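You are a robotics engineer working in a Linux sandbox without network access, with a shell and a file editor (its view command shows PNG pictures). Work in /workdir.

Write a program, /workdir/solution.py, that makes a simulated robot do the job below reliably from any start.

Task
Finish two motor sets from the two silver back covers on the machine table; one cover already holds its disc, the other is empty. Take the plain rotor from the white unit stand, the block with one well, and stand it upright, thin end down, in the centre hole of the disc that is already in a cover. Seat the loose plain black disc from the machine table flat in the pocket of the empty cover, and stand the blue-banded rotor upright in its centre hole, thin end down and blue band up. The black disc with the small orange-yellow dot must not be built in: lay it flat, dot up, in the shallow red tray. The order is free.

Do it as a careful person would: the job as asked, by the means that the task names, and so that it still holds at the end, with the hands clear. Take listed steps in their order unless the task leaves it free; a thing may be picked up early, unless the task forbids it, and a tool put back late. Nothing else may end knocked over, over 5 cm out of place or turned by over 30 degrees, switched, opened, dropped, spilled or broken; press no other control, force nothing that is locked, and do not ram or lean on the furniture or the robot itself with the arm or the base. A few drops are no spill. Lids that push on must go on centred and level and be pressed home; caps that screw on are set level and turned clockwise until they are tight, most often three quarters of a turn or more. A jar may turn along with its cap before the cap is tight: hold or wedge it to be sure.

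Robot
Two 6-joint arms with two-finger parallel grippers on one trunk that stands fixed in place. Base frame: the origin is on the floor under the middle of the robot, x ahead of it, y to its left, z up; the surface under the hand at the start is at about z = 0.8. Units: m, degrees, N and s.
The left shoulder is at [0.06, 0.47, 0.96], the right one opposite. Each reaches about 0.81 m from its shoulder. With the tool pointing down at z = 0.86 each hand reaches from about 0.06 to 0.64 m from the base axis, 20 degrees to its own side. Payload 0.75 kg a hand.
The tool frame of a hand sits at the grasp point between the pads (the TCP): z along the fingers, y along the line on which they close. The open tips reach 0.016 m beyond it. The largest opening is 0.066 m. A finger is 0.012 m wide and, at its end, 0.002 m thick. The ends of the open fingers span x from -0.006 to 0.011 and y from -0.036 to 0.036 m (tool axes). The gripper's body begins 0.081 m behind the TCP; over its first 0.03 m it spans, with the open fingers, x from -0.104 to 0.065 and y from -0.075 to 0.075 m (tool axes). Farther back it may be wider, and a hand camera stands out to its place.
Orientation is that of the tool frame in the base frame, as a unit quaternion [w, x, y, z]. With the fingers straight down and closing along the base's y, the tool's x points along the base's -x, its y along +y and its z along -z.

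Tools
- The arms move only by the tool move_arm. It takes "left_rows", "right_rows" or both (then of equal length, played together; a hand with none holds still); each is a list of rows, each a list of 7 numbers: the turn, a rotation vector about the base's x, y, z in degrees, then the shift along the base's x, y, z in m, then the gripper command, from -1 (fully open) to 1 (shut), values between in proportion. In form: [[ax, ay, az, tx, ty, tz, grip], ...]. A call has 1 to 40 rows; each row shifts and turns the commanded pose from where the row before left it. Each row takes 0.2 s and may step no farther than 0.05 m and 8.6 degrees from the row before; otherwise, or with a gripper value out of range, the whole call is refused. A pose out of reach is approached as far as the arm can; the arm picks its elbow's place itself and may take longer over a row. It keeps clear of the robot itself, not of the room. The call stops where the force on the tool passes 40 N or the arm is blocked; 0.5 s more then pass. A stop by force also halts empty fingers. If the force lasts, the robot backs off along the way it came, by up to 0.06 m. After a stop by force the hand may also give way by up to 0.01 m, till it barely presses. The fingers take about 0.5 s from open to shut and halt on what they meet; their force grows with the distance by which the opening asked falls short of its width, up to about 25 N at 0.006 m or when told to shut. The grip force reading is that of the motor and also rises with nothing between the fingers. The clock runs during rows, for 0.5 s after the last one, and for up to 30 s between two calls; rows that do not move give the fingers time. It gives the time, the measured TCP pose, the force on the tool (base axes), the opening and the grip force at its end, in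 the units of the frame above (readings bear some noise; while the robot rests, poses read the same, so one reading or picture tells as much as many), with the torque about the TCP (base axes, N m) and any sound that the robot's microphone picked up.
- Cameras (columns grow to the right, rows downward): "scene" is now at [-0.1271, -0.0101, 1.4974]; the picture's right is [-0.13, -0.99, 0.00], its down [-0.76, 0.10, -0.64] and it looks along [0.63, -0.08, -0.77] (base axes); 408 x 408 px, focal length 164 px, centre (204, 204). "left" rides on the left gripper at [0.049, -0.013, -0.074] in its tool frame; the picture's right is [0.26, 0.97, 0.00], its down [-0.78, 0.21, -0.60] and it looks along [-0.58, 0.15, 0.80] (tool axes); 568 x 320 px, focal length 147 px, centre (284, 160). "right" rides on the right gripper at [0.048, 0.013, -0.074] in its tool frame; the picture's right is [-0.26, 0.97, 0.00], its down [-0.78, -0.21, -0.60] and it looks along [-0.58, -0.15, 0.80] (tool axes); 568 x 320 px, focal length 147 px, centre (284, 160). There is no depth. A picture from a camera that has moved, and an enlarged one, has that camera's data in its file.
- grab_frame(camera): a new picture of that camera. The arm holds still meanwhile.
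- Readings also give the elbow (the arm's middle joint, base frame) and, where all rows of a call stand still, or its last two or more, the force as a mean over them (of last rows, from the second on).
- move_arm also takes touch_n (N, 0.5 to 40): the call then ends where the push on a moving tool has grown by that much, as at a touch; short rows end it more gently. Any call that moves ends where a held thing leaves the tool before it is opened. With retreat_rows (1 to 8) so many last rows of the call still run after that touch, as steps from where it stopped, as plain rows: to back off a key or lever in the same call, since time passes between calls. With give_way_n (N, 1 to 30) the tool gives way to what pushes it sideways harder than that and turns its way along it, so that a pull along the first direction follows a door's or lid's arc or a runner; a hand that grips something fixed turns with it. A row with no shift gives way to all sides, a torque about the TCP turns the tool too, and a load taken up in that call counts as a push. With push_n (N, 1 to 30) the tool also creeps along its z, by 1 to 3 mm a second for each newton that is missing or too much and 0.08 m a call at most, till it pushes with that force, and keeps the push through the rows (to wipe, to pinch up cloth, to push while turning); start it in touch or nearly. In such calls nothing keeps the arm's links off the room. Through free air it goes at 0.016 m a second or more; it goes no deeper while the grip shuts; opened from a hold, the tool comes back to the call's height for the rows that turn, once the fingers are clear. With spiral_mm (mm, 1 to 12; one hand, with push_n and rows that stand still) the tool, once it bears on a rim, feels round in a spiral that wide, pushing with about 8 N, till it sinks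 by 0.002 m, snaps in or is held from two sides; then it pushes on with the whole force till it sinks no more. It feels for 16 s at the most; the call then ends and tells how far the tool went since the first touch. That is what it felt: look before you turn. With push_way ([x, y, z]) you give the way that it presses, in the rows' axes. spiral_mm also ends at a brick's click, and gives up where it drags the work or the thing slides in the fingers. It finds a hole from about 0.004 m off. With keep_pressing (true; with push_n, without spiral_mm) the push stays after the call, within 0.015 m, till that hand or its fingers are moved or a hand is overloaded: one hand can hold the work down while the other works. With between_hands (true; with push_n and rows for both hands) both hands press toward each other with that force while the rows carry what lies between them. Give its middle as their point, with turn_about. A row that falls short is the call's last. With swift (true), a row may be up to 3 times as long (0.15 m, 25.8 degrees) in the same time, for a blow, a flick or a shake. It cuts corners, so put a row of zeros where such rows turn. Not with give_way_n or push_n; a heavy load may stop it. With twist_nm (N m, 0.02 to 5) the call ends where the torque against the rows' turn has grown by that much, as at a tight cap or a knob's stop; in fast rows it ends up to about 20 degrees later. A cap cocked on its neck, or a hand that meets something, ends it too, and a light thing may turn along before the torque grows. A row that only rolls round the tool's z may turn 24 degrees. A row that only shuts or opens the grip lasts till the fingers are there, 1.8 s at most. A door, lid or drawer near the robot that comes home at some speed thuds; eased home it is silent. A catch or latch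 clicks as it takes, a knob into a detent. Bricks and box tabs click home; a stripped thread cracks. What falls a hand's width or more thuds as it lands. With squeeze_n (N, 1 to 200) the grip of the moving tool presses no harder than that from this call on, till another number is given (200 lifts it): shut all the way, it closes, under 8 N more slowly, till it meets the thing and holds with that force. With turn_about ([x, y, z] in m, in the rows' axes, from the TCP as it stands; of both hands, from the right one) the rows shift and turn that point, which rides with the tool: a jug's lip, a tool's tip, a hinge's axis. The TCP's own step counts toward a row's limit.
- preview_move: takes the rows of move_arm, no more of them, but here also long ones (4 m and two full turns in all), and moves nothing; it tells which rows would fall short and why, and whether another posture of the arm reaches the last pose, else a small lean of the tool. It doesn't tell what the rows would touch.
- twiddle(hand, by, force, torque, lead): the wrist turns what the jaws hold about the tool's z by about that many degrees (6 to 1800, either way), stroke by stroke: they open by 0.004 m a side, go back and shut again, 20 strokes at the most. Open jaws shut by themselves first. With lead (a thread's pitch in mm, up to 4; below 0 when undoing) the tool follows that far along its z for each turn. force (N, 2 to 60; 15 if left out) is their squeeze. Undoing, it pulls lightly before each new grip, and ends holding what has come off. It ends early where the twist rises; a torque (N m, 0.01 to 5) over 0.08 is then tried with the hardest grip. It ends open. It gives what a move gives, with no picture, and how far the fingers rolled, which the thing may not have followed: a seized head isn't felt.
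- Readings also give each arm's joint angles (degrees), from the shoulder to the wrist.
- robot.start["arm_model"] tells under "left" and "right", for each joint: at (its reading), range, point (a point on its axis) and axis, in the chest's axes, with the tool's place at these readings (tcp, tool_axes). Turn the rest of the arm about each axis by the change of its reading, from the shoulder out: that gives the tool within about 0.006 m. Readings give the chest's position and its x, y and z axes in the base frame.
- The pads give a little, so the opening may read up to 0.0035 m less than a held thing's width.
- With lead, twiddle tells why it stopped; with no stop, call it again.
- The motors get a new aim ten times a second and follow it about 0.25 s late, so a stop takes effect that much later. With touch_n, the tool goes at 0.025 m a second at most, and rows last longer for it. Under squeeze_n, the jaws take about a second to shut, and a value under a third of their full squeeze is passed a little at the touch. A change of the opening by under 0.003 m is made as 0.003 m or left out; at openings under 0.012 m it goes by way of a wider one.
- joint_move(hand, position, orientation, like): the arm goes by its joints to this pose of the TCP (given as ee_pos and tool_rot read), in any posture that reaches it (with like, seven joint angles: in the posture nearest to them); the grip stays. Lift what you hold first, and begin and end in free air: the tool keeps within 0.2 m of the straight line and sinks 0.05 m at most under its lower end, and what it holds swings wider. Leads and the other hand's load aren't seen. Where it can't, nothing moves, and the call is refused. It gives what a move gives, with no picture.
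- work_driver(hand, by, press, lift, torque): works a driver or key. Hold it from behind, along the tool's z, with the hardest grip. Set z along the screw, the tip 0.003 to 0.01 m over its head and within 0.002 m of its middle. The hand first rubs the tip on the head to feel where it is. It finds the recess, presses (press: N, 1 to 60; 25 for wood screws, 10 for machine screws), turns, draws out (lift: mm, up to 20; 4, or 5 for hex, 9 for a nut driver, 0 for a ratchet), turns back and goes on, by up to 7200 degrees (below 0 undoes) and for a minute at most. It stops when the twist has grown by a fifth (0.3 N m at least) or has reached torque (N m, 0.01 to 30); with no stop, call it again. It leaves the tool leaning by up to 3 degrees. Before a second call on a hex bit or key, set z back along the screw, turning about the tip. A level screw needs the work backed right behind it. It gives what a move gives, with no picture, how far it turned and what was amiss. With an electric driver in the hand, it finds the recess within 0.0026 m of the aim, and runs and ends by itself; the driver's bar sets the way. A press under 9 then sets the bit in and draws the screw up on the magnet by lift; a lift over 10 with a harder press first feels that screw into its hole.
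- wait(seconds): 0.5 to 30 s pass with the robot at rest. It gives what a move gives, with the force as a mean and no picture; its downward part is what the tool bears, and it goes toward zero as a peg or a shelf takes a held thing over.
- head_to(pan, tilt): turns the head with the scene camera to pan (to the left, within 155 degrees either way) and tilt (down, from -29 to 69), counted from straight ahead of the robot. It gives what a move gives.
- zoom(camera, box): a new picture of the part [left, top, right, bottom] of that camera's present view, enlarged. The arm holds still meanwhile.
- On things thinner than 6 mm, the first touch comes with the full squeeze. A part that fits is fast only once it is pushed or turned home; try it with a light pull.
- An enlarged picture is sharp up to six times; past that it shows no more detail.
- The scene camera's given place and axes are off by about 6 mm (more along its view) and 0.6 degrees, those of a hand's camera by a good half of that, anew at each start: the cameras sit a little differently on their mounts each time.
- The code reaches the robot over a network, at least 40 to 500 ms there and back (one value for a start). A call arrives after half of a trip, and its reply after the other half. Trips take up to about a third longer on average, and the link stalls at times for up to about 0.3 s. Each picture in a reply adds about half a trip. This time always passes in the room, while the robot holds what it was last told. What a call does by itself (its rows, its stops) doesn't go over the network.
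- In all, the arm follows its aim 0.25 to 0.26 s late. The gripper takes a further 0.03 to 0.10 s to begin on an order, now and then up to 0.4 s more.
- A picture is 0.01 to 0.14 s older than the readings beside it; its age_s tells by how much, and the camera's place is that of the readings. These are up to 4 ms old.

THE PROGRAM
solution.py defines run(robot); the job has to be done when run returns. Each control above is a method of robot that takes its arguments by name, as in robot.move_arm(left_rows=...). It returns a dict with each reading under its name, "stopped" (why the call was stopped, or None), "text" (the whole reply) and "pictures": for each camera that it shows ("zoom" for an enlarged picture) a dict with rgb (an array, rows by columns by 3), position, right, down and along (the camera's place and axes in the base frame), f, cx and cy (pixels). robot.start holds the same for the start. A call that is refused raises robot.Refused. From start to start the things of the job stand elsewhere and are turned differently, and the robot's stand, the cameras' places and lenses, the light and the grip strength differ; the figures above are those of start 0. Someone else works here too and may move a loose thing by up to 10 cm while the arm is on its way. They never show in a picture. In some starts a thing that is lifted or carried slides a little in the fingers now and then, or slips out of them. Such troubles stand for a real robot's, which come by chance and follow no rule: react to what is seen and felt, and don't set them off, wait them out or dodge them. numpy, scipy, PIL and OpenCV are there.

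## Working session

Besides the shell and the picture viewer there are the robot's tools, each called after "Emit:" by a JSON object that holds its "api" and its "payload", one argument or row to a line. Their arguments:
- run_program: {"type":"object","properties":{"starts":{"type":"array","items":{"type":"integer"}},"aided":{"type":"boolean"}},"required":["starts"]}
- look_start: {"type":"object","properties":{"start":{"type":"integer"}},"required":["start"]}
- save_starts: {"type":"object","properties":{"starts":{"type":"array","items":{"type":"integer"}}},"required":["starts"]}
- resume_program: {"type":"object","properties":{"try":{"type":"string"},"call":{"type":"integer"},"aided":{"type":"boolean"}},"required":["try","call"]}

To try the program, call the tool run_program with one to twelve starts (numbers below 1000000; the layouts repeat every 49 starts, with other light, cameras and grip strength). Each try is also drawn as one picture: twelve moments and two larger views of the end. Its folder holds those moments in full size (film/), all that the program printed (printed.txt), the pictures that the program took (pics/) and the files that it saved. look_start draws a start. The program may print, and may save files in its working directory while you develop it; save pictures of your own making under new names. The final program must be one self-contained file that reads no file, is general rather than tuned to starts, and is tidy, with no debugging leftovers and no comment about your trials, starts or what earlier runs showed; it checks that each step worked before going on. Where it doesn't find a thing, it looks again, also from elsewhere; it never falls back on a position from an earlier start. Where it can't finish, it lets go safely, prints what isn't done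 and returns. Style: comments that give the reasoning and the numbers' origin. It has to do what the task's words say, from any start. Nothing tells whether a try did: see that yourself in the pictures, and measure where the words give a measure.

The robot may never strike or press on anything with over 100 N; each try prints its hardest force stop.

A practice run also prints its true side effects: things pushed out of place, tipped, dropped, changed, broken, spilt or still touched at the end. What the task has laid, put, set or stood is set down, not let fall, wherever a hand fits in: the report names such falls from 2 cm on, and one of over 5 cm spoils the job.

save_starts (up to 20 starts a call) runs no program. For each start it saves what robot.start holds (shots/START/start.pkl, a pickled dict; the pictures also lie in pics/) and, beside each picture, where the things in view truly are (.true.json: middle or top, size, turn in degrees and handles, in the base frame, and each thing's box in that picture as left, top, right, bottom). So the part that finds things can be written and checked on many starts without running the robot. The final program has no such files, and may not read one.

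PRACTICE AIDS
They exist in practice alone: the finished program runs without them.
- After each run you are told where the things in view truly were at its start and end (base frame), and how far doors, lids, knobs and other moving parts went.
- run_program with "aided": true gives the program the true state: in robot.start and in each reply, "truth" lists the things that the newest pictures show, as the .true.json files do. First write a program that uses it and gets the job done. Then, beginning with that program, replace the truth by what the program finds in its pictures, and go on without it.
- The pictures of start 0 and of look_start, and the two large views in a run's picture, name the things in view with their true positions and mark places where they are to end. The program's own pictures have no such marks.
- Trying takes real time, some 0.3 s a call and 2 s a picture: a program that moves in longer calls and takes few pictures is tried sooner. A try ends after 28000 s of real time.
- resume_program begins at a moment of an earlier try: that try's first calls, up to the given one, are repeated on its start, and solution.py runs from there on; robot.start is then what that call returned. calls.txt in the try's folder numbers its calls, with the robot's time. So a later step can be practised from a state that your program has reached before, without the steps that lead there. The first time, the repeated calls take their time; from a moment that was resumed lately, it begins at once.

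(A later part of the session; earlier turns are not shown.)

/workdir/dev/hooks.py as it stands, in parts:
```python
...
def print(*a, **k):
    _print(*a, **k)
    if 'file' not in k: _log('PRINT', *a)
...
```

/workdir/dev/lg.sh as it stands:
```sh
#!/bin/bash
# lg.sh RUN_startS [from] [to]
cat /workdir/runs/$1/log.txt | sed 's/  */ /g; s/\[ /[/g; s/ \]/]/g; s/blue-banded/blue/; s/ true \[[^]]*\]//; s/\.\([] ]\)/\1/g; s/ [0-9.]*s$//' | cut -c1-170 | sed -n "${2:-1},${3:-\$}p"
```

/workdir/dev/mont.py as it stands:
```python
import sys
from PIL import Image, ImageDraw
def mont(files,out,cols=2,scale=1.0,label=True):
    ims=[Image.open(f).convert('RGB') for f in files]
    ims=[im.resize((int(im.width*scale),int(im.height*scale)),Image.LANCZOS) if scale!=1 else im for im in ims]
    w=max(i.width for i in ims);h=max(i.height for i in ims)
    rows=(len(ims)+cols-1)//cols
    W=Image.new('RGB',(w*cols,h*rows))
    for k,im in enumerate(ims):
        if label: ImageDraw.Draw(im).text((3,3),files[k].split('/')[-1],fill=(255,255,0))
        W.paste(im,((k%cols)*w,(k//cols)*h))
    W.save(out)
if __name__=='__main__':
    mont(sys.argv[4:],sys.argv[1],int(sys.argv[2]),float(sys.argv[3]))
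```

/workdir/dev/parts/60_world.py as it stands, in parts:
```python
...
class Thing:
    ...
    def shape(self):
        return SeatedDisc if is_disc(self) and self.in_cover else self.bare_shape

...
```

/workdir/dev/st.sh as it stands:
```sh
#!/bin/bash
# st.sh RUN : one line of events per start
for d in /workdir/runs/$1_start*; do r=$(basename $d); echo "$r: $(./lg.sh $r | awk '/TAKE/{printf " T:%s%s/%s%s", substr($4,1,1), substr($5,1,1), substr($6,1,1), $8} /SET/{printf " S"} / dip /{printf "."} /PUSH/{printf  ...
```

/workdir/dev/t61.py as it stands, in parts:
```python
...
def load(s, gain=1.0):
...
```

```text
truly, parts that move: top drawer slides from 0 (shut) to 340 (open) mm: 0 at the start, 0 to 0 on the way, 0 at the end; bench scale tare button slides from 0 (shut) to 2 (open) mm: -0 at the start, -0 to -0 on the way, -0 at the end; arbor press ram slides from 0 (shut) to 39 (open) mm: 0 at the start, 0 to 0 on the way, 0 at the end; gauge measure button slides from 0 (shut) to 4 (open) mm: -0 at the start, -0 to -0 on the way, -0 at the end; gauge probe slides from 0 (shut) to 60 (open) mm: -0 at the start, -0 to -0 on the way, -0 at the end; arbor press lever turns from 0 (shut) to 90 (open) degrees: -0 at the start, -0 to -0 on the way, -0 at the end; press power switch turns from 0 (shut) to 90 (open) degrees: 90 at the start, 90 to 90 on the way, 90 at the end; index button slides from 0 (shut) to 4 (open) mm: -0 at the start, -0 to -0 on the way, -0 at the end

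start 172: the program ran to its end; ended at 442 s after 217 calls; force stops 0; side effects: none; picture: runs/053_start172/film.png
truly, at the start (base frame, m): rotor middle [0.477, 0.065, 0.912], turned -90.0 degrees; inertia disc bore top [0.415, 0.23, 0.798], turned -102.0 degrees; inertia disc middle [0.329, -0.09, 0.804], turned -19.0 degrees; back cover pocket top [0.438, -0.088, 0.813], turned 99.0 degrees; blue banded rotor middle [0.455, -0.253, 0.82], turned -90.0 degrees; inertia disc bore top [0.329, -0.09, 0.785], turned 164.0 degrees; test disc middle [0.32, 0.029, 0.806], turned -113.0 degrees; red reject tray top [0.678, -0.213, 0.803], turned 6.0 degrees; back cover middle [0.438, -0.088, 0.812], turned 101.0 degrees; bench scale middle [0.41, -0.45, 0.809], turned -90.0 degrees; bench scale tare button middle [0.324, -0.505, 0.819], slid to -0.0 (shut 0.0, open 0.002); top drawer middle [0.436, 0.626, 0.637], slid to 0.0 (shut 0.0, open 0.34); arbor press ram middle [0.66, -0.45, 1.123], slid to 0.0 (shut 0.0, open 0.039); white unit stand middle [0.477, 0.065, 0.834], turned -90.0 degrees; red reject tray middle [0.678, -0.213, 0.815], turned 6.0 degrees; green rack middle [0.595, 0.01, 0.811], turned -90.0 degrees
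truly, at the end (base frame, m): rotor middle [0.414, 0.23, 0.88], turned 174.0 degrees; inertia disc bore top [0.414, 0.23, 0.798], turned -102.0 degrees; inertia disc middle [0.44, -0.087, 0.817], turned -22.0 degrees; back cover pocket top [0.44, -0.087, 0.813], turned 99.0 degrees; blue banded rotor middle [0.441, -0.087, 0.88], turned 85.0 degrees; inertia disc bore top [0.44, -0.087, 0.798], turned 161.0 degrees; test disc middle [0.676, -0.212, 0.81], turned 137.0 degrees; red reject tray top [0.678, -0.213, 0.803], turned 6.0 degrees; bench scale tare button middle [0.324, -0.505, 0.819], slid to -0.0 (shut 0.0, open 0.002); bench scale middle [0.41, -0.45, 0.809], turned -90.0 degrees; gauge measure button middle [0.345, -0.668, 0.842], slid to -0.0 (shut 0.0, open 0.004); inertia disc middle [0.414, 0.23, 0.817], turned -90.0 degrees; gauge probe middle [0.4, -0.744, 0.955], slid to -0.0 (shut 0.0, open 0.06); back cover middle [0.414, 0.23, 0.812], turned -90.0 degrees; arbor press ram middle [0.66, -0.45, 1.123], slid to 0.0 (shut 0.0, open 0.039); press power switch middle [0.576, 0.25, 0.844], turned to 90.0 degrees (shut 0.0, open 90.0)
truly, parts that move: bench scale tare button slides from 0 (shut) to 2 (open) mm: -0 at the start, -0 to -0 on the way, -0 at the end; top drawer slides from 0 (shut) to 340 (open) mm: 0 at the start, 0 to 0 on the way, 0 at the end; arbor press ram slides from 0 (shut) to 39 (open) mm: 0 at the start, 0 to 0 on the way, 0 at the end; gauge measure button slides from 0 (shut) to 4 (open) mm: -0 at the start, -0 to -0 on the way, -0 at the end; gauge probe slides from 0 (shut) to 60 (open) mm: -0 at the start, -0 to -0 on the way, -0 at the end; arbor press lever turns from 0 (shut) to 90 (open) degrees: -0 at the start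, -0 to -0 on the way, -0 at the end; press power switch turns from 0 (shut) to 90 (open) degrees: 90 at the start, 90 to 90 on the way, 90 at the end; index button slides from 0 (shut) to 4 (open) mm: -0 at the start, -0 to -0 on the way, -0 at the end
the right arm stopped: stopped in row 25 (right hand): the held thing left the tool; the commanded pose is now the measured one
the dotted disc is not in the fingers, which read 0 mm
the right arm stopped: stopped in row 12 (right hand): the held thing left the tool; the commanded pose is now the measured one
the dotted disc is not in the fingers, which read 0 mm

start 173: the program ran to its end; ended at 294 s after 173 calls; force stops 0; side effects: none; picture: runs/053_start173/film.png
truly, at the start (base frame, m): rotor middle [0.477, 0.065, 0.912], turned -90.0 degrees; inertia disc bore top [0.415, 0.23, 0.798], turned -102.0 degrees; inertia disc middle [0.325, -0.144, 0.804], turned 115.0 degrees; back cover pocket top [0.472, -0.067, 0.813], turned -20.0 degrees; blue banded rotor middle [0.455, -0.253, 0.82], turned -90.0 degrees; inertia disc bore top [0.325, -0.144, 0.785], turned -62.0 degrees; test disc middle [0.323, 0.097, 0.806], turned 42.0 degrees; red reject tray top [0.712, -0.23, 0.803], turned 16.0 degrees; back cover middle [0.472, -0.067, 0.812], turned -18.0 degrees; top drawer middle [0.436, 0.626, 0.637], slid to 0.0 (shut 0.0, open 0.34); white unit stand middle [0.477, 0.065, 0.834], turned -90.0 degrees
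truly, at the end (base frame, m): rotor middle [0.416, 0.229, 0.88], turned 178.0 degrees; inertia disc bore top [0.416, 0.229, 0.798], turned -101.0 degrees; inertia disc middle [0.471, -0.067, 0.817], turned 117.0 degrees; back cover pocket top [0.471, -0.067, 0.813], turned -20.0 degrees; blue banded rotor middle [0.471, -0.066, 0.88], turned 85.0 degrees; inertia disc bore top [0.471, -0.067, 0.798], turned -60.0 degrees; test disc middle [0.687, -0.237, 0.81], turned 43.0 degrees; red reject tray top [0.712, -0.23, 0.803], turned 16.0 degrees; bench scale tare button middle [0.324, -0.505, 0.819], slid to -0.0 (shut 0.0, open 0.002); bench scale middle [0.41, -0.45, 0.809], turned -90.0 degrees; gauge measure button middle [0.345, -0.668, 0.842], slid to -0.0 (shut 0.0, open 0.004); inertia disc middle [0.416, 0.229, 0.817], turned -89.0 degrees; back cover middle [0.415, 0.23, 0.812], turned -90.0 degrees; gauge probe middle [0.4, -0.744, 0.955], slid to -0.0 (shut 0.0, open 0.06); arbor press ram middle [0.66, -0.45, 1.123], slid to 0.0 (shut 0.0, open 0.039); arbor press lever middle [0.666, -0.495, 1.228], turned to -0.0 degrees (shut 0.0, open 90.0)
truly, parts that move: top drawer slides from 0 (shut) to 340 (open) mm: 0 at the start, 0 to 0 on the way, 0 at the end; gauge measure button slides from 0 (shut) to 4 (open) mm: -0 at the start, -0 to -0 on the way, -0 at the end; gauge probe slides from 0 (shut) to 60 (open) mm: -0 at the start, -0 to -0 on the way, -0 at the end; arbor press ram slides from 0 (shut) to 39 (open) mm: 0 at the start, 0 to 0 on the way, 0 at the end; arbor press lever turns from 0 (shut) to 90 (open) degrees: -0 at the start, -0 to -0 on the way, -0 at the end; gauge air valve turns from 0 (shut) to 90 (open) degrees: 0 at the start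, 0 to 0 on the way, 0 at the end; red emergency stop slides from 0 (shut) to 8 (open) mm: 0 at the start, 0 to 0 on the way, 0 at the end; index button slides from 0 (shut) to 4 (open) mm: -0 at the start, -0 to -0 on the way, -0 at the end
the right camera does not show the dotted disc where it should be

start 174: the program ran to its end; ended at 241 s after 159 calls; force stops 0; side effects: none; picture: runs/053_start174/film.png
truly, at the start (base frame, m): rotor middle [0.477, 0.065, 0.912], turned -90.0 degrees; inertia disc bore top [0.415, 0.23, 0.798], turned -102.0 degrees; inertia disc middle [0.332, -0.169, 0.804], turned 161.0 degrees; back cover pocket top [0.45, -0.138, 0.813], turned -58.0 degrees; blue banded rotor middle [0.455, -0.252, 0.82], turned -90.0 degrees; inertia disc bore top [0.332, -0.169, 0.785], turned -16.0 degrees; test disc middle [0.361, 0.048, 0.806], turned -136.0 degrees; red reject tray top [0.61, -0.21, 0.803], turned -90.0 degrees; index button middle [0.572, 0.45, 0.839], slid to -0.0 (shut 0.0, open 0.004); top drawer middle [0.436, 0.626, 0.637], slid to 0.0 (shut 0.0, open 0.34); back cover middle [0.45, -0.138, 0.812], turned -56.0 degrees; back button middle [0.572, 0.4, 0.839], slid to -0.0 (shut 0.0, open 0.004); press button middle [0.572, 0.35, 0.839], slid to -0.0 (shut 0.0, open 0.004); bench scale middle [0.41, -0.45, 0.809], turned -90.0 degrees; white unit stand middle [0.477, 0.065, 0.834], turned -90.0 degrees; counter reset button middle [0.572, 0.3, 0.839], slid to -0.0 (shut 0.0, open 0.004)
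truly, at the end (base frame, m): rotor middle [0.414, 0.23, 0.88], turned -175.0 degrees; inertia disc bore top [0.414, 0.231, 0.798], turned -102.0 degrees; inertia disc middle [0.453, -0.138, 0.817], turned 149.0 degrees; back cover pocket top [0.452, -0.139, 0.813], turned -58.0 degrees; blue banded rotor middle [0.453, -0.138, 0.88], turned 82.0 degrees; inertia disc bore top [0.453, -0.138, 0.798], turned -28.0 degrees; test disc middle [0.608, -0.21, 0.81], turned -149.0 degrees; red reject tray top [0.61, -0.21, 0.803], turned -90.0 degrees; bench scale tare button middle [0.324, -0.505, 0.819], slid to -0.0 (shut 0.0, open 0.002); bench scale middle [0.41, -0.45, 0.809], turned -90.0 degrees; gauge measure button middle [0.345, -0.668, 0.842], slid to -0.0 (shut 0.0, open 0.004); inertia disc middle [0.414, 0.231, 0.817], turned -90.0 degrees; back cover middle [0.414, 0.23, 0.812], turned -90.0 degrees; gauge probe middle [0.4, -0.744, 0.955], slid to -0.0 (shut 0.0, open 0.06); arbor press ram middle [0.66, -0.45, 1.123], slid to 0.0 (shut 0.0, open 0.039); arbor press lever middle [0.666, -0.495, 1.228], turned to -0.0 degrees (shut 0.0, open 90.0)
truly, parts that move: index button slides from 0 (shut) to 4 (open) mm: -0 at the start, -0 to -0 on the way, -0 at the end; top drawer slides from 0 (shut) to 340 (open) mm: 0 at the start, 0 to 0 on the way, 0 at the end; back button slides from 0 (shut) to 4 (open) mm: -0 at the start, -0 to -0 on the way, -0 at the end; press button slides from 0 (shut) to 4 (open) mm: -0 at the start, -0 to -0 on the way, -0 at the end; counter reset button slides from 0 (shut) to 4 (open) mm: -0 at the start, -0 to -0 on the way, -0 at the end; bench scale tare button slides from 0 (shut) to 2 (open) mm: -0 at the start, -0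 to -0 on the way, -0 at the end; gauge measure button slides from 0 (shut) to 4 (open) mm: -0 at the start, -0 to -0 on the way, -0 at the end; gauge probe slides from 0 (shut) to 60 (open) mm: -0 at the start, -0 to -0 on the way, -0 at the end

start 175: the program ran to its end; ended at 369 s after 218 calls; force stops 0; side effects: none; picture: runs/053_start175/film.png
truly, at the start (base frame, m): rotor middle [0.527, 0.115, 0.912], turned -90.0 degrees; inertia disc bore top [0.465, 0.28, 0.798], turned -102.0 degrees; inertia disc middle [0.39, -0.111, 0.804], turned 40.0 degrees; back cover pocket top [0.489, -0.047, 0.813], turned -100.0 degrees; blue banded rotor middle [0.505, -0.203, 0.82], turned -90.0 degrees; inertia disc bore top [0.39, -0.111, 0.785], turned -137.0 degrees; test disc middle [0.412, 0.151, 0.806], turned -179.0 degrees; red reject tray top [0.719, -0.176, 0.803], turned -65.0 degrees; back cover middle [0.489, -0.047, 0.812], turned -98.0 degrees; bench scale middle [0.46, -0.4, 0.809], turned -90.0 degrees; bench scale tare button middle [0.374, -0.455, 0.819], slid to -0.0 (shut 0.0, open 0.002)
truly, at the end (base frame, m): rotor middle [0.466, 0.28, 0.88], turned -108.0 degrees; inertia disc bore top [0.467, 0.28, 0.798], turned -102.0 degrees; inertia disc middle [0.489, -0.047, 0.817], turned 75.0 degrees; back cover pocket top [0.489, -0.047, 0.813], turned -100.0 degrees; blue banded rotor middle [0.49, -0.046, 0.88], turned 56.0 degrees; inertia disc bore top [0.489, -0.047, 0.798], turned -102.0 degrees; test disc middle [0.697, -0.187, 0.81], turned 122.0 degrees; red reject tray top [0.719, -0.176, 0.803], turned -65.0 degrees; bench scale tare button middle [0.374, -0.455, 0.819], slid to -0.0 (shut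 0.0, open 0.002); bench scale middle [0.46, -0.4, 0.809], turned -90.0 degrees; gauge measure button middle [0.395, -0.618, 0.842], slid to -0.0 (shut 0.0, open 0.004); gauge probe middle [0.45, -0.694, 0.955], slid to -0.0 (shut 0.0, open 0.06); inertia disc middle [0.467, 0.28, 0.817], turned -90.0 degrees; back cover middle [0.465, 0.28, 0.812], turned -90.0 degrees; press power switch middle [0.626, 0.3, 0.844], turned to 90.0 degrees (shut 0.0, open 90.0); arbor press ram middle [0.71, -0.4, 1.123], slid to 0.0 (shut 0.0, open 0.039)
truly, parts that move: bench scale tare button slides from 0 (shut) to 2 (open) mm: -0 at the start, -0 to -0 on the way, -0 at the end; gauge measure button slides from 0 (shut) to 4 (open) mm: -0 at the start, -0 to -0 on the way, -0 at the end; gauge probe slides from 0 (shut) to 60 (open) mm: -0 at the start, -0 to -0 on the way, -0 at the end; arbor press ram slides from 0 (shut) to 39 (open) mm: 0 at the start, 0 to 0 on the way, 0 at the end; gauge air valve turns from 0 (shut) to 90 (open) degrees: 0 at the start, 0 to 0 on the way, 0 at the end; arbor press lever turns from 0 (shut) to 90 (open) degrees: -0 at the start, -0 to -0 on the way, -0 at the end; press power switch turns from 0 (shut) to 90 (open) degrees: 90 at the start, 90 to 90 on the way, 90 at the end; back button slides from 0 (shut) to 4 (open) mm: -0 at the start, -0 to -0 on the way, -0 at the end
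the left camera does not show the plain rotor where it should be
the right camera does not show the plain disc where it should be

start 176: the program ran to its end; ended at 557 s after 350 calls; force stops 0; side effects: none; picture: runs/053_start176/film.png
truly, at the start (base frame, m): rotor middle [0.477, 0.015, 0.912], turned -90.0 degrees; inertia disc bore top [0.415, 0.18, 0.798], turned -102.0 degrees; inertia disc middle [0.331, -0.178, 0.804], turned 62.0 degrees; back cover pocket top [0.454, -0.147, 0.813], turned 66.0 degrees; blue banded rotor middle [0.455, -0.302, 0.82], turned -90.0 degrees; inertia disc bore top [0.331, -0.178, 0.785], turned -115.0 degrees; test disc middle [0.31, -0.069, 0.806], turned -56.0 degrees; red reject tray top [0.643, -0.284, 0.803], turned 87.0 degrees; back cover middle [0.454, -0.147, 0.812], turned 68.0 degrees; bench scale middle [0.41, -0.5, 0.809], turned -90.0 degrees; index button middle [0.572, 0.4, 0.839], slid to -0.0 (shut 0.0, open 0.004); arbor press ram middle [0.66, -0.5, 1.123], slid to 0.0 (shut 0.0, open 0.039); bench scale tare button middle [0.324, -0.555, 0.819], slid to -0.0 (shut 0.0, open 0.002); back button middle [0.572, 0.35, 0.839], slid to -0.0 (shut 0.0, open 0.004); red reject tray middle [0.643, -0.284, 0.815], turned 87.0 degrees; white unit stand middle [0.477, 0.015, 0.834], turned -90.0 degrees
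truly, at the end (base frame, m): rotor middle [0.416, 0.179, 0.88], turned -167.0 degrees; inertia disc bore top [0.415, 0.18, 0.798], turned -102.0 degrees; inertia disc middle [0.454, -0.148, 0.817], turned 62.0 degrees; back cover pocket top [0.455, -0.149, 0.813], turned 65.0 degrees; blue banded rotor middle [0.426, -0.208, 0.82], turned 90.0 degrees; inertia disc bore top [0.454, -0.148, 0.798], turned -115.0 degrees; test disc middle [0.641, -0.284, 0.81], turned -106.0 degrees; red reject tray top [0.643, -0.284, 0.803], turned 87.0 degrees; bench scale tare button middle [0.324, -0.555, 0.819], slid to -0.0 (shut 0.0, open 0.002); bench scale middle [0.41, -0.5, 0.809], turned -90.0 degrees; index button middle [0.572, 0.4, 0.839], slid to -0.0 (shut 0.0, open 0.004); back button middle [0.572, 0.35, 0.839], slid to -0.0 (shut 0.0, open 0.004); gauge measure button middle [0.345, -0.718, 0.842], slid to -0.0 (shut 0.0, open 0.004); arbor press ram middle [0.66, -0.5, 1.123], slid to 0.0 (shut 0.0, open 0.039); press button middle [0.572, 0.3, 0.839], slid to -0.0 (shut 0.0, open 0.004); inertia disc middle [0.415, 0.18, 0.817], turned -90.0 degrees
truly, parts that move: index button slides from 0 (shut) to 4 (open) mm: -0 at the start, -0 to -0 on the way, -0 at the end; arbor press ram slides from 0 (shut) to 39 (open) mm: 0 at the start, 0 to 0 on the way, 0 at the end; bench scale tare button slides from 0 (shut) to 2 (open) mm: -0 at the start, -0 to -0 on the way, -0 at the end; back button slides from 0 (shut) to 4 (open) mm: -0 at the start, -0 to -0 on the way, -0 at the end; gauge measure button slides from 0 (shut) to 4 (open) mm: -0 at the start, -0 to -0 on the way, -0 at the end; gauge probe slides from 0 (shut) to 60 (open) mm: -0 at the start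, -0 to -0 on the way, -0 at the end; press button slides from 0 (shut) to 4 (open) mm: -0 at the start, -0 to -0 on the way, -0 at the end; red emergency stop slides from 0 (shut) to 8 (open) mm: 0 at the start, 0 to 0 on the way, 0 at the end
the right arm stopped: stopped in row 12 (right hand): the held thing left the tool; the commanded pose is now the measured one
the blue-banded rotor is not in the fingers, which read 0 mm
no hand can bring the blue-banded rotor to its place
no hand can bring the blue-banded rotor to its place
no hand can bring the blue-banded rotor to its place
no hand can bring the blue-banded rotor to its place
no hand can bring the blue-banded rotor to its place
Not done: the blue-banded rotor is not seen in place in the plain disc.
```

```bash
cd /workdir/dev; ./st.sh 053; ./lg.sh 053_start176 | awk '$1>205' | grep -v -E 'edge miss|fingers (left|right)| scene (stand|tray|filled|built|plain|dotted|empty)' | cut -c1-150 | head -50; ls ../runs/053_start176/pics | tail -5; ls ../runs/053_start176/film; grep -n "" ../runs/053_start176/calls.txt | sed -n 128,136p | cut -c1-160
```

```text
053_start164:  | T:pr/l50 S.. T:pd/r5 S. T:dd/r35 S ! ! | T:dd/r35 S. T:br/r55 Sd... |
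053_start166:  | T:pr/l45 S.. T:pd/r15 ! | T:pd/r5 S. T:dd/r15 S. T:br/r60 Sd.. |
053_start167:  | T:pr/l45 S.. T:pd/r15 S ! ! | T:pd/r5 S... T:dd/r35 S. T:br/r60 Sd.. |
053_start168:  | T:pr/l50 S.. T:pd/r5 ! | T:pd/r15 S. T:dd/r15 S. T:br/r60 Sd.. |
053_start169:  | T:pr/l50 S... T:pd/r5 ! | T:pd/r15 S. T:dd/r35 S. T:br/r65 Sd..... |
053_start170:  | T:pr/l45 S... T:pd/r15 S... T:dd/r35 S. T:br/r55 Sd.... |
053_start171:  | T:pr/l45 S.. T:pd/r5 S. T:dd/r35 S. T:br/r55 Sd.. |
053_start172:  | T:pr/l45 S... T:pd/r15 S. T:dd/r25 S ! ! | T:dd/r25 S ! ! | T:dd/r35 S. T:br/r60 Sd.... |
053_start173:  | T:pr/l45 S... T:pd/r5 S.. T:dd/r35 ! | T:dd/r35 S. T:br/r55 Sd.. |
053_start174:  | T:pr/l45 S..... T:pd/r5 S. T:dd/r15 S. T:br/r60 Sd.. |
053_start175:  | T:pr/l45 S INHAND ! S INHAND.. | T:pd/r15 ! | T:pd/r15 S. T:dd/l15 ASIDE T:dd/r35 S.. T:br/r65 Sd.. |
053_start176:  | T:pr/l50 S.. T:pd/r5 S. T:dd/r15 S. T:br/r60 Sd ! ! | ! | ! | ! | ! miss:blue | SEARCH miss:blue miss:blue | ! miss:blue | SEARCH miss:blue miss:blue miss:blue | SEARCH miss:blue miss:blue miss:blue | SEARCH miss:blue miss:blue miss:blue | !
 205.8 c120 travel right to [330 -440 1040] miss [0.7 0.4 -8.1 -0.3 0.8 0.1] q [7.9 -15.4 111.8 -3.9 85.5 8.2] zero [-1.3 -0.1 0.1 3.7 -1.1 -1.7]
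 205.8 c129 find blue rotor BlueRotor err [6.2 1.4 -0] tilt 90.0/90
 205.8 c129 STOCK done [1, 1, 1, 0]
 205.8 c129 PRINT no hand can bring the blue rotor to its place
 205.8 c138 find blue rotor BlueRotor err [6.2 1.5 -0] tilt 90.0/90
 205.8 c138 STOCK done [1, 1, 1, 0]
 205.8 c138 PRINT no hand can bring the blue rotor to its place
 205.8 c147 find blue rotor BlueRotor err [6.2 1.6 -0] tilt 90.0/90
 205.8 c147 STOCK done [1, 1, 1, 0]
 205.8 c147 PRINT no hand can bring the blue rotor to its place
 205.8 c156 find blue rotor BlueRotor err [6.2 1.6 -0] tilt 90.0/90
 205.8 c156 STOCK done [1, 1, 1, 0]
 205.8 c156 PRINT no hand can bring the blue rotor to its place
 205.8 c165 find blue rotor MISSING
 205.8 c165 STOCK done [1, 1, 1, 0]
 205.8 c165 SEARCH
 282.3 c166 travel right to [420 -120 1060] miss [-1.3 -2.6 -2.3 -0.5 -0 -0.4] q [54.8 15 75.7 -29 73.6 59.5] zero [-1.3 -0.1 0.1 3.7 -1.1 -1.7]
 282.3 c167 v098 right empty cover ok f599 sup 0.92 n 57 sur 2.0 err [6.9 2 -0.1] tilt 0.1/0
 282.3 c167 v099 right plain disc ok f599 sup 1.00 n 40 sur 1.4 err [7.2 1.9 0.3] tilt 0.1/0
 282.3 c168 v100 right stand ok f523 sup 0.98 n 53 sur 1.2 err [7.2 1 0.1] tilt 0.2/0
 282.3 c181 find blue rotor MISSING
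 306.7 c182 travel right to [330 -440 1040] miss [0.4 1.1 2.2 -0 -0 0] q [7.9 -16.2 110.5 -3.8 86.9 8.1] zero [-1.3 -0.1 0.1 3.7 -1.3 -1.6]
 312.8 c183 travel left to [420 120 1060] miss [2.3 1.4 0.3 0.4 -0.4 0.1] q [54.6 15.4 74.5 -28.1 74.2 57.1] zero [-1.3 -0.1 0.3 2.7 -1.6 0.1]
 312.8 c184 v101 left filled cover ok f457 sup 0.89 n 17 sur 0.4 err [7.6 0.3 -0] tilt 0.1/0
 312.8 c184 v102 left built-in disc FAIL f457 None err [7.6 0.4 0.4] tilt 0.1/0
 312.8 c184 v103 left plain rotor ok f457 sup 0.84 n 78 sur 1.7 err [7.6 0.5 -0.4] tilt 0.3/0
 312.8 c185 v104 left stand ok f518 sup 1.00 n 54 sur 1.3 err [7.6 0.7 0.1] tilt 0.1/0
 312.8 c198 find blue rotor MISSING
 338.4 c199 travel left to [330 440 1040] miss [1.2 0.2 1.7 0 0 -0.1] q [7.6 -16 110.2 -2.8 87.3 6.2] zero [-1.3 -0.1 0.3 2.8 -1.6 0]
 338.4 c208 find blue rotor BlueRotor err [6.6 1.6 -0] tilt 90.0/90
 338.4 c208 STOCK done [1, 1, 1, 0]
 338.4 c208 PRINT no hand can bring the blue rotor to its place
 338.4 c217 find blue rotor MISSING
 338.4 c217 STOCK done [1, 1, 1, 0]
 338.4 c217 SEARCH
 376.4 c218 travel right to [460 -240 1060] miss [-2 -1 -3.1 0.1 0.5 -0.2] q [25.8 2 93.3 11.1 59.7 -28.5] zero [-1.3 -0.1 0.1 3.7 -1.3 -1.6]
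 376.4 c219 v117 right empty cover ok f542 sup 0.71 n 48 sur 1.5 err [7.1 1.8 -0.1] tilt 0.1/0
 376.4 c219 v118 right plain disc ok f542 sup 1.00 n 40 sur 1.7 err [7.3 1.7 0.4] tilt 0.1/0
 376.4 c220 v119 right stand ok f563 sup 0.66 n 63 sur 1.2 err [7.5 0.6 0.1] tilt 0.2/0
 376.4 c221 v120 right filled cover ok f696 sup 0.71 n 39 sur 1.0 err [7.9 0.1 -0.1] tilt 0.1/0
 376.4 c221 v121 right built-in disc ok f696 sup 0.79 n 19 sur 2.1 err [7.9 0.1 0.2] tilt 0.1/0
 376.4 c221 v122 right plain rotor ok f696 sup 0.63 n 67 sur 2.2 err [7.3 0.5 -0.4] tilt 0.1/0
 376.4 c234 find blue rotor MISSING
 397.0 c235 travel right to [330 -440 1040] miss [-0.4 -0.4 3.6 -0.2 -0 0.3] q [7.7 -16.3 110.3 -3.8 87.4 7.7] zero [-1.3 -0.1 0.2 3.7 -1.4 -1.7]
 400.2 c236 travel left to [460 240 1060] miss [1.2 2.2 -1.6 0 0.4 0.1] q [25.4 2.4 92.2 12.1 60.6 -30.5] zero [-1.3 -0 0.3 2.8 -1.6 0]
 400.2 c237 v123 left filled cover ok f540 sup 0.75 n 12 sur 0.9 err [8 -0.1 -0.1] tilt 0.1/0
 400.2 c237 v124 left built-in disc FAIL f540 None err [8 -0.2 0.2] tilt 0.1/0
 400.2 c237 v125 left plain rotor ok f540 sup 0.62 n 50 sur 2.4 err [8.2 0.3 -0.5] tilt 0.2/0
 400.2 c238 v126 left stand ok f571 sup 0.74 n 64 sur 2.7 err [7.9 -0 0.1] tilt 0.2/0
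 400.2 c239 v127 left empty cover ok f883 sup 0.82 n 50 sur 1.4 err [7.5 0.7 -0.1] tilt 0.1/0
380_zoom.png
381_zoom.json
381_zoom.png
382_zoom.json
382_zoom.png
00_0s.png
01_48s.png
02_80s.png
03_109s.png
04_138s.png
05_173s.png
06_206s.png
07_260s.png
08_339s.png
09_423s.png
10_499s.png
11_557s.png
128:128 206.7 s zoom
129:129 206.9 s zoom
130:130 215.6 s grab_frame
131:131 215.8 s zoom
132:132 215.9 s zoom
133:133 216.0 s zoom
134:134 216.1 s zoom
135:135 216.4 s zoom
136:136 216.5 s zoom
```

```bash
cd /workdir/dev && python3 - <<'E'
import json,glob,cv2,numpy as np
best=[]
for f in sorted(glob.glob('../runs/053_start176/pics/*_zoom.json')):
    d=json.load(open(f)); 
    p=np.array([0.426,-0.19,0.82])-np.array(d['position']); z=p@np.array(d['along'])
    if z<=0: continue
    u=d['cx']+d['f']*(p@np.array(d['right']))/z; v=d['cy']+d['f']*(p@np.array(d['down']))/z
    im=cv2.imread(f[:-5]+'.png'); h,w=im.shape[:2]
    n=int(f.split('/')[-1][:3])
    if n>140 and 0.15*w<u<0.85*w and 0.15*h<v<0.85*h: best.append((n,round(z,2),f[:-5]+'.png'))
print([(b[0],b[1]) for b in best])
near=[b for b in best if b[1]<0.4][:1]+[b for b in best if b[1]>0.5][:1]
import os; os.system('python3 mont.py /tmp/m.png 2 1 '+' '.join(b[2] for b in near))
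E
./lg.sh 053_start176 | awk '$1>165 && $1<206' | grep -v -E 'edge miss|fingers (left|right)| scene (stand|tray|filled|built|plain|dotted|empty)' | cut -c1-150 | tail -22 | head -12
```

```text
[(266, np.float64(0.43)), (273, np.float64(0.43)), (359, np.float64(0.43)), (366, np.float64(0.43))]
 191.7 c115 DRAG [-15 -0 -0]
 194.0 c116 line miss [2.5 -0.4 0.1 0 -0.2] F [7 3 -3] over -2.3
 194.0 c117 v067 right blue rotor HELD ok f172 sup 0.70 n 103 sur 0.6 err [6.2 0 -0.5] tilt 89.5/90
 197.8 c118 PRINT the right arm stopped: stopped in row 12 (right hand): the held thing left the tool; the commanded pose is now the measured one
 197.8 c118 PRINT the blue rotor is not in the fingers, which read 0 mm
 199.2 c119 jaws 14 -> 13.9
 205.8 c120 travel right to [330 -440 1040] miss [0.7 0.4 -8.1 -0.3 0.8 0.1] q [7.9 -15.4 111.8 -3.9 85.5 8.2] zero [-1.3 -0.1 0.1 3.7 -1.1 -1.7]
 205.8 c129 find blue rotor BlueRotor err [6.2 1.4 -0] tilt 90.0/90
 205.8 c129 STOCK done [1, 1, 1, 0]
 205.8 c129 PRINT no hand can bring the blue rotor to its place
 205.8 c138 find blue rotor BlueRotor err [6.2 1.5 -0] tilt 90.0/90
 205.8 c138 STOCK done [1, 1, 1, 0]Traceback (most recent call last):
  File "/workdir/dev/mont.py", line 14, in <module>
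    mont(sys.argv[4:],sys.argv[1],int(sys.argv[2]),float(sys.argv[3]))
    ~~~~^^^^^^^^^^^^^^^^^^^^^^^^^^^^^^^^^^^^^^^^^^^^^^^^^^^^^^^^^^^^^^
  File "/workdir/dev/mont.py", line 6, in mont
    w=max(i.width for i in ims);h=max(i.height for i in ims)
ValueError: max() iterable argument is empty
```

View /tmp/m.png

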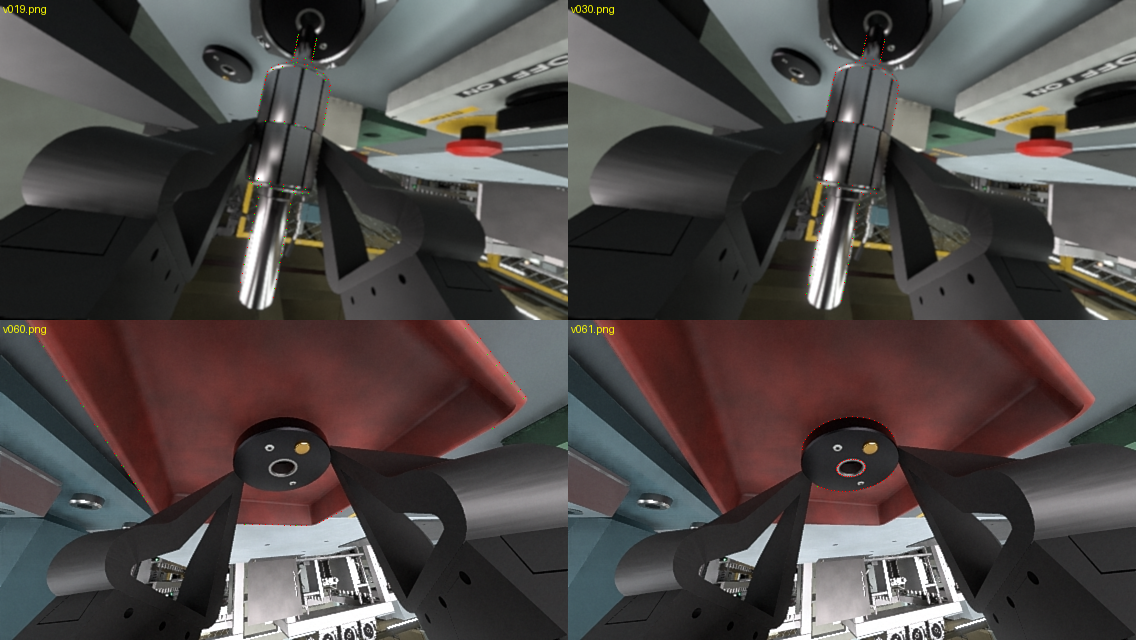

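```bash
cd /workdir/dev && python3 mont.py /tmp/m2.png 2 1 ../runs/053_start176/pics/266_zoom.png ../runs/053_start176/pics/273_zoom.png
```

```text
(no output)
```

View /tmp/m2.png

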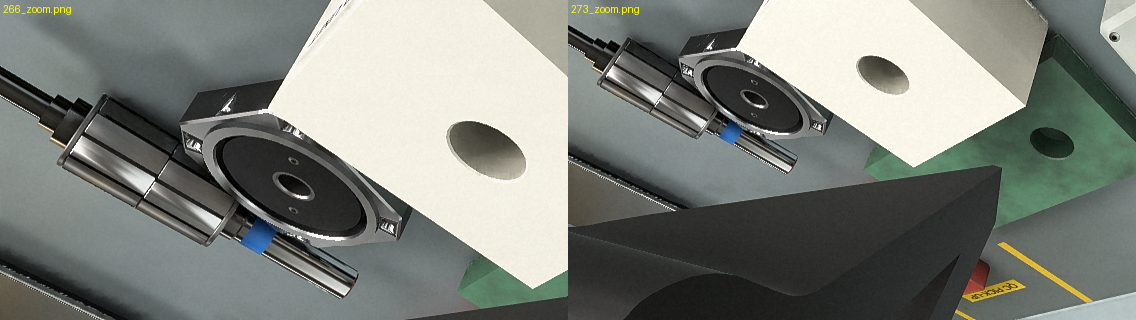

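```bash
cd /workdir/dev && cat lib.py; cat t40.py; cat x_drop.py; grep -n "opening_for" parts/*.py; sed -n 80,125p hooks.py | cut -c1-220
```

```text
import glob,pickle,time,sys
exec(''.join(open(f).read() for f in sorted(glob.glob('/workdir/dev/parts/*.py'))))
np.set_printoptions(suppress=True,linewidth=220,precision=2)
from t39 import *
def synth(seed):
    rng = np.random.default_rng(seed); st = pickle.load(open('../shots/0/start.pkl','rb')); J = Job(type('R', (), dict(start=st, Refused=Exception))); W = J.world
    off = np.array([rng.choice([0, .05]), rng.choice([-.05, 0, .05]), 0]); W.front = .263 + off[0]
    def put(th, c, yaw=None): th.put(frame(off + (c[0], c[1], 0), rot((rng.uniform(0, 6.3) if yaw is None else yaw) * UP)) @ th.family.resting, np.zeros(6))
    put(W.stand, (.477, .065), 0); put(W.tray, (rng.uniform(.61, .71), rng.uniform(-.29, -.22))); put(W.filled_cover, (.415, .23), 0)
    put(W.empty_cover, (rng.uniform(.43, .48), rng.uniform(-.14, -.055))); put(W.blue_rotor, (.442, -.253), 0)
    W.built_in_disc.put(W.filled_cover.pose @ Cover.seat, np.zeros(6), host=W.filled_cover); W.plain_rotor.put(W.stand.pose @ Stand.seat, np.zeros(6))
    for th, ys in (W.plain_disc, (-.2, -.05)), (W.dotted_disc, (-.11, .17)):
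        while True:
            put(th, (rng.uniform(.3, .39), rng.uniform(*ys)))
            if W.is_free(th, th.pose, .012): break
    return J, rng, off, put
if __name__ == '__main__':
  for s in range(int(sys.argv[1]), int(sys.argv[2]), 2):
    J, rng, off, put = synth(s); row = []; W = J.world
    for th in J.anchors:
        if len(sys.argv) > 3:
            if th.family is not Rotor: finish(J, th); continue
            while True:
                put(th, (rng.uniform(.3, .52), rng.uniform(-.33, .05) if th is W.blue_rotor else rng.uniform(-.1, .4)))
                if W.is_free(th, th.pose, .0): break
            row.append('%s yaw %.0f' % (th.place[:2], bearing(th.pose[:3, 2]) / DEG))
        row.append(describe(J, th)); finish(J, th)
    print(s, off[:2], ' | '.join(row), flush=True)
_DROPS = {'plain rotor': 2, 'blue-banded rotor': 2, 'dotted disc': 2, 'plain disc': 1}
_RNG = {}
_bring = Job.bring_over
def _bo(self, arm, berth):
    rng = _RNG.setdefault('r', np.random.default_rng(int(arm.robot.start['left_ee_pos'][0] * 1e5) + _SEED)); name = arm.held.name
    if _DROPS[name] <= 0 or berth.anchor is None: return _bring(self, arm, berth)
    _DROPS[name] -= 1; old_follow, old_relieve = arm.follow, self.planner.relieve; state = dict(relieving=False)
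    def relieve(a):
        state['relieving'] = True
        try: old_relieve(a)
        finally: state['relieving'] = False
    def follow(path, free=True):
        if state['relieving']: return old_follow(path, free)
        k = rng.integers(1, len(path) + 1); old_follow(path[:k], free); _log('DROP', name, '%d/%d' % (k, len(path)), arm.held.place / MM, 'tilt %.0f' % (tilt_of(arm.held.pose) / DEG))
        arm.set_jaws(66 * MM); arm.set_jaws(0); raise Trouble('provoked')
    arm.follow, self.planner.relieve = follow, relieve
    try: return _bring(self, arm, berth)
    finally: del arm.follow, self.planner.relieve
Job.bring_over = _bo
_SEED = 0
_print2 = print
def print(*a, **k):
    if 'file' in k: return _print(*a, **k)
    _log('PRINT', *a)
    if str(a[0]).startswith('Not'): _print(*a)
parts/70_plans.py:8:def opening_for(thing):
parts/70_plans.py:133:        room = self.room(arm, postures[0], opening_for(thing), load, (thing, *touching))
parts/80_job.py:68:        arm.set_jaws(opening_for(thing))
parts/80_job.py:240:            arm.set_jaws(opening_for(disc))
parts/80_job.py:303:        arm.set_jaws(opening_for(thing))
_wrap(Job, 'take_stock', lambda s, r: 'STOCK done %s' % [int(s.is_done(t)) for t in s.anchors])
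_wrap(Job, 'search_by_hand', None, lambda s: 'SEARCH')
_print = print
def print(*a, **k):
    _print(*a, **k)
    if 'file' not in k: _log('PRINT', *a)
_run = run
def run(robot):
    global _LOG
    _LOG = open('log.txt', 'w'); t = time.time(); pickle.dump(robot.start, open('start.pkl', 'wb'))
    try: _run(_Robot(robot))
    except Exception: _log(traceback.format_exc()); _print('CRASH', traceback.format_exc().splitlines()[-1])
    _log('END real %.0f cpu %.0f' % (time.time() - t, time.process_time()))
_wrap(World, 'find_in_hand', lambda s, r, a: 'INHAND %s local %s %s' % (a.held.name, a.held.local[:3, 3] / MM, _err(a.held)))
_wrap(Job, 'turn_over', lambda s, r, a: 'TURNED', lambda s, a: 'TURN %s %s' % (a.held.name, a.side))
_wrap(World, 'is_face_up', lambda s, r, a: 'FACEUP %s' % r)
```

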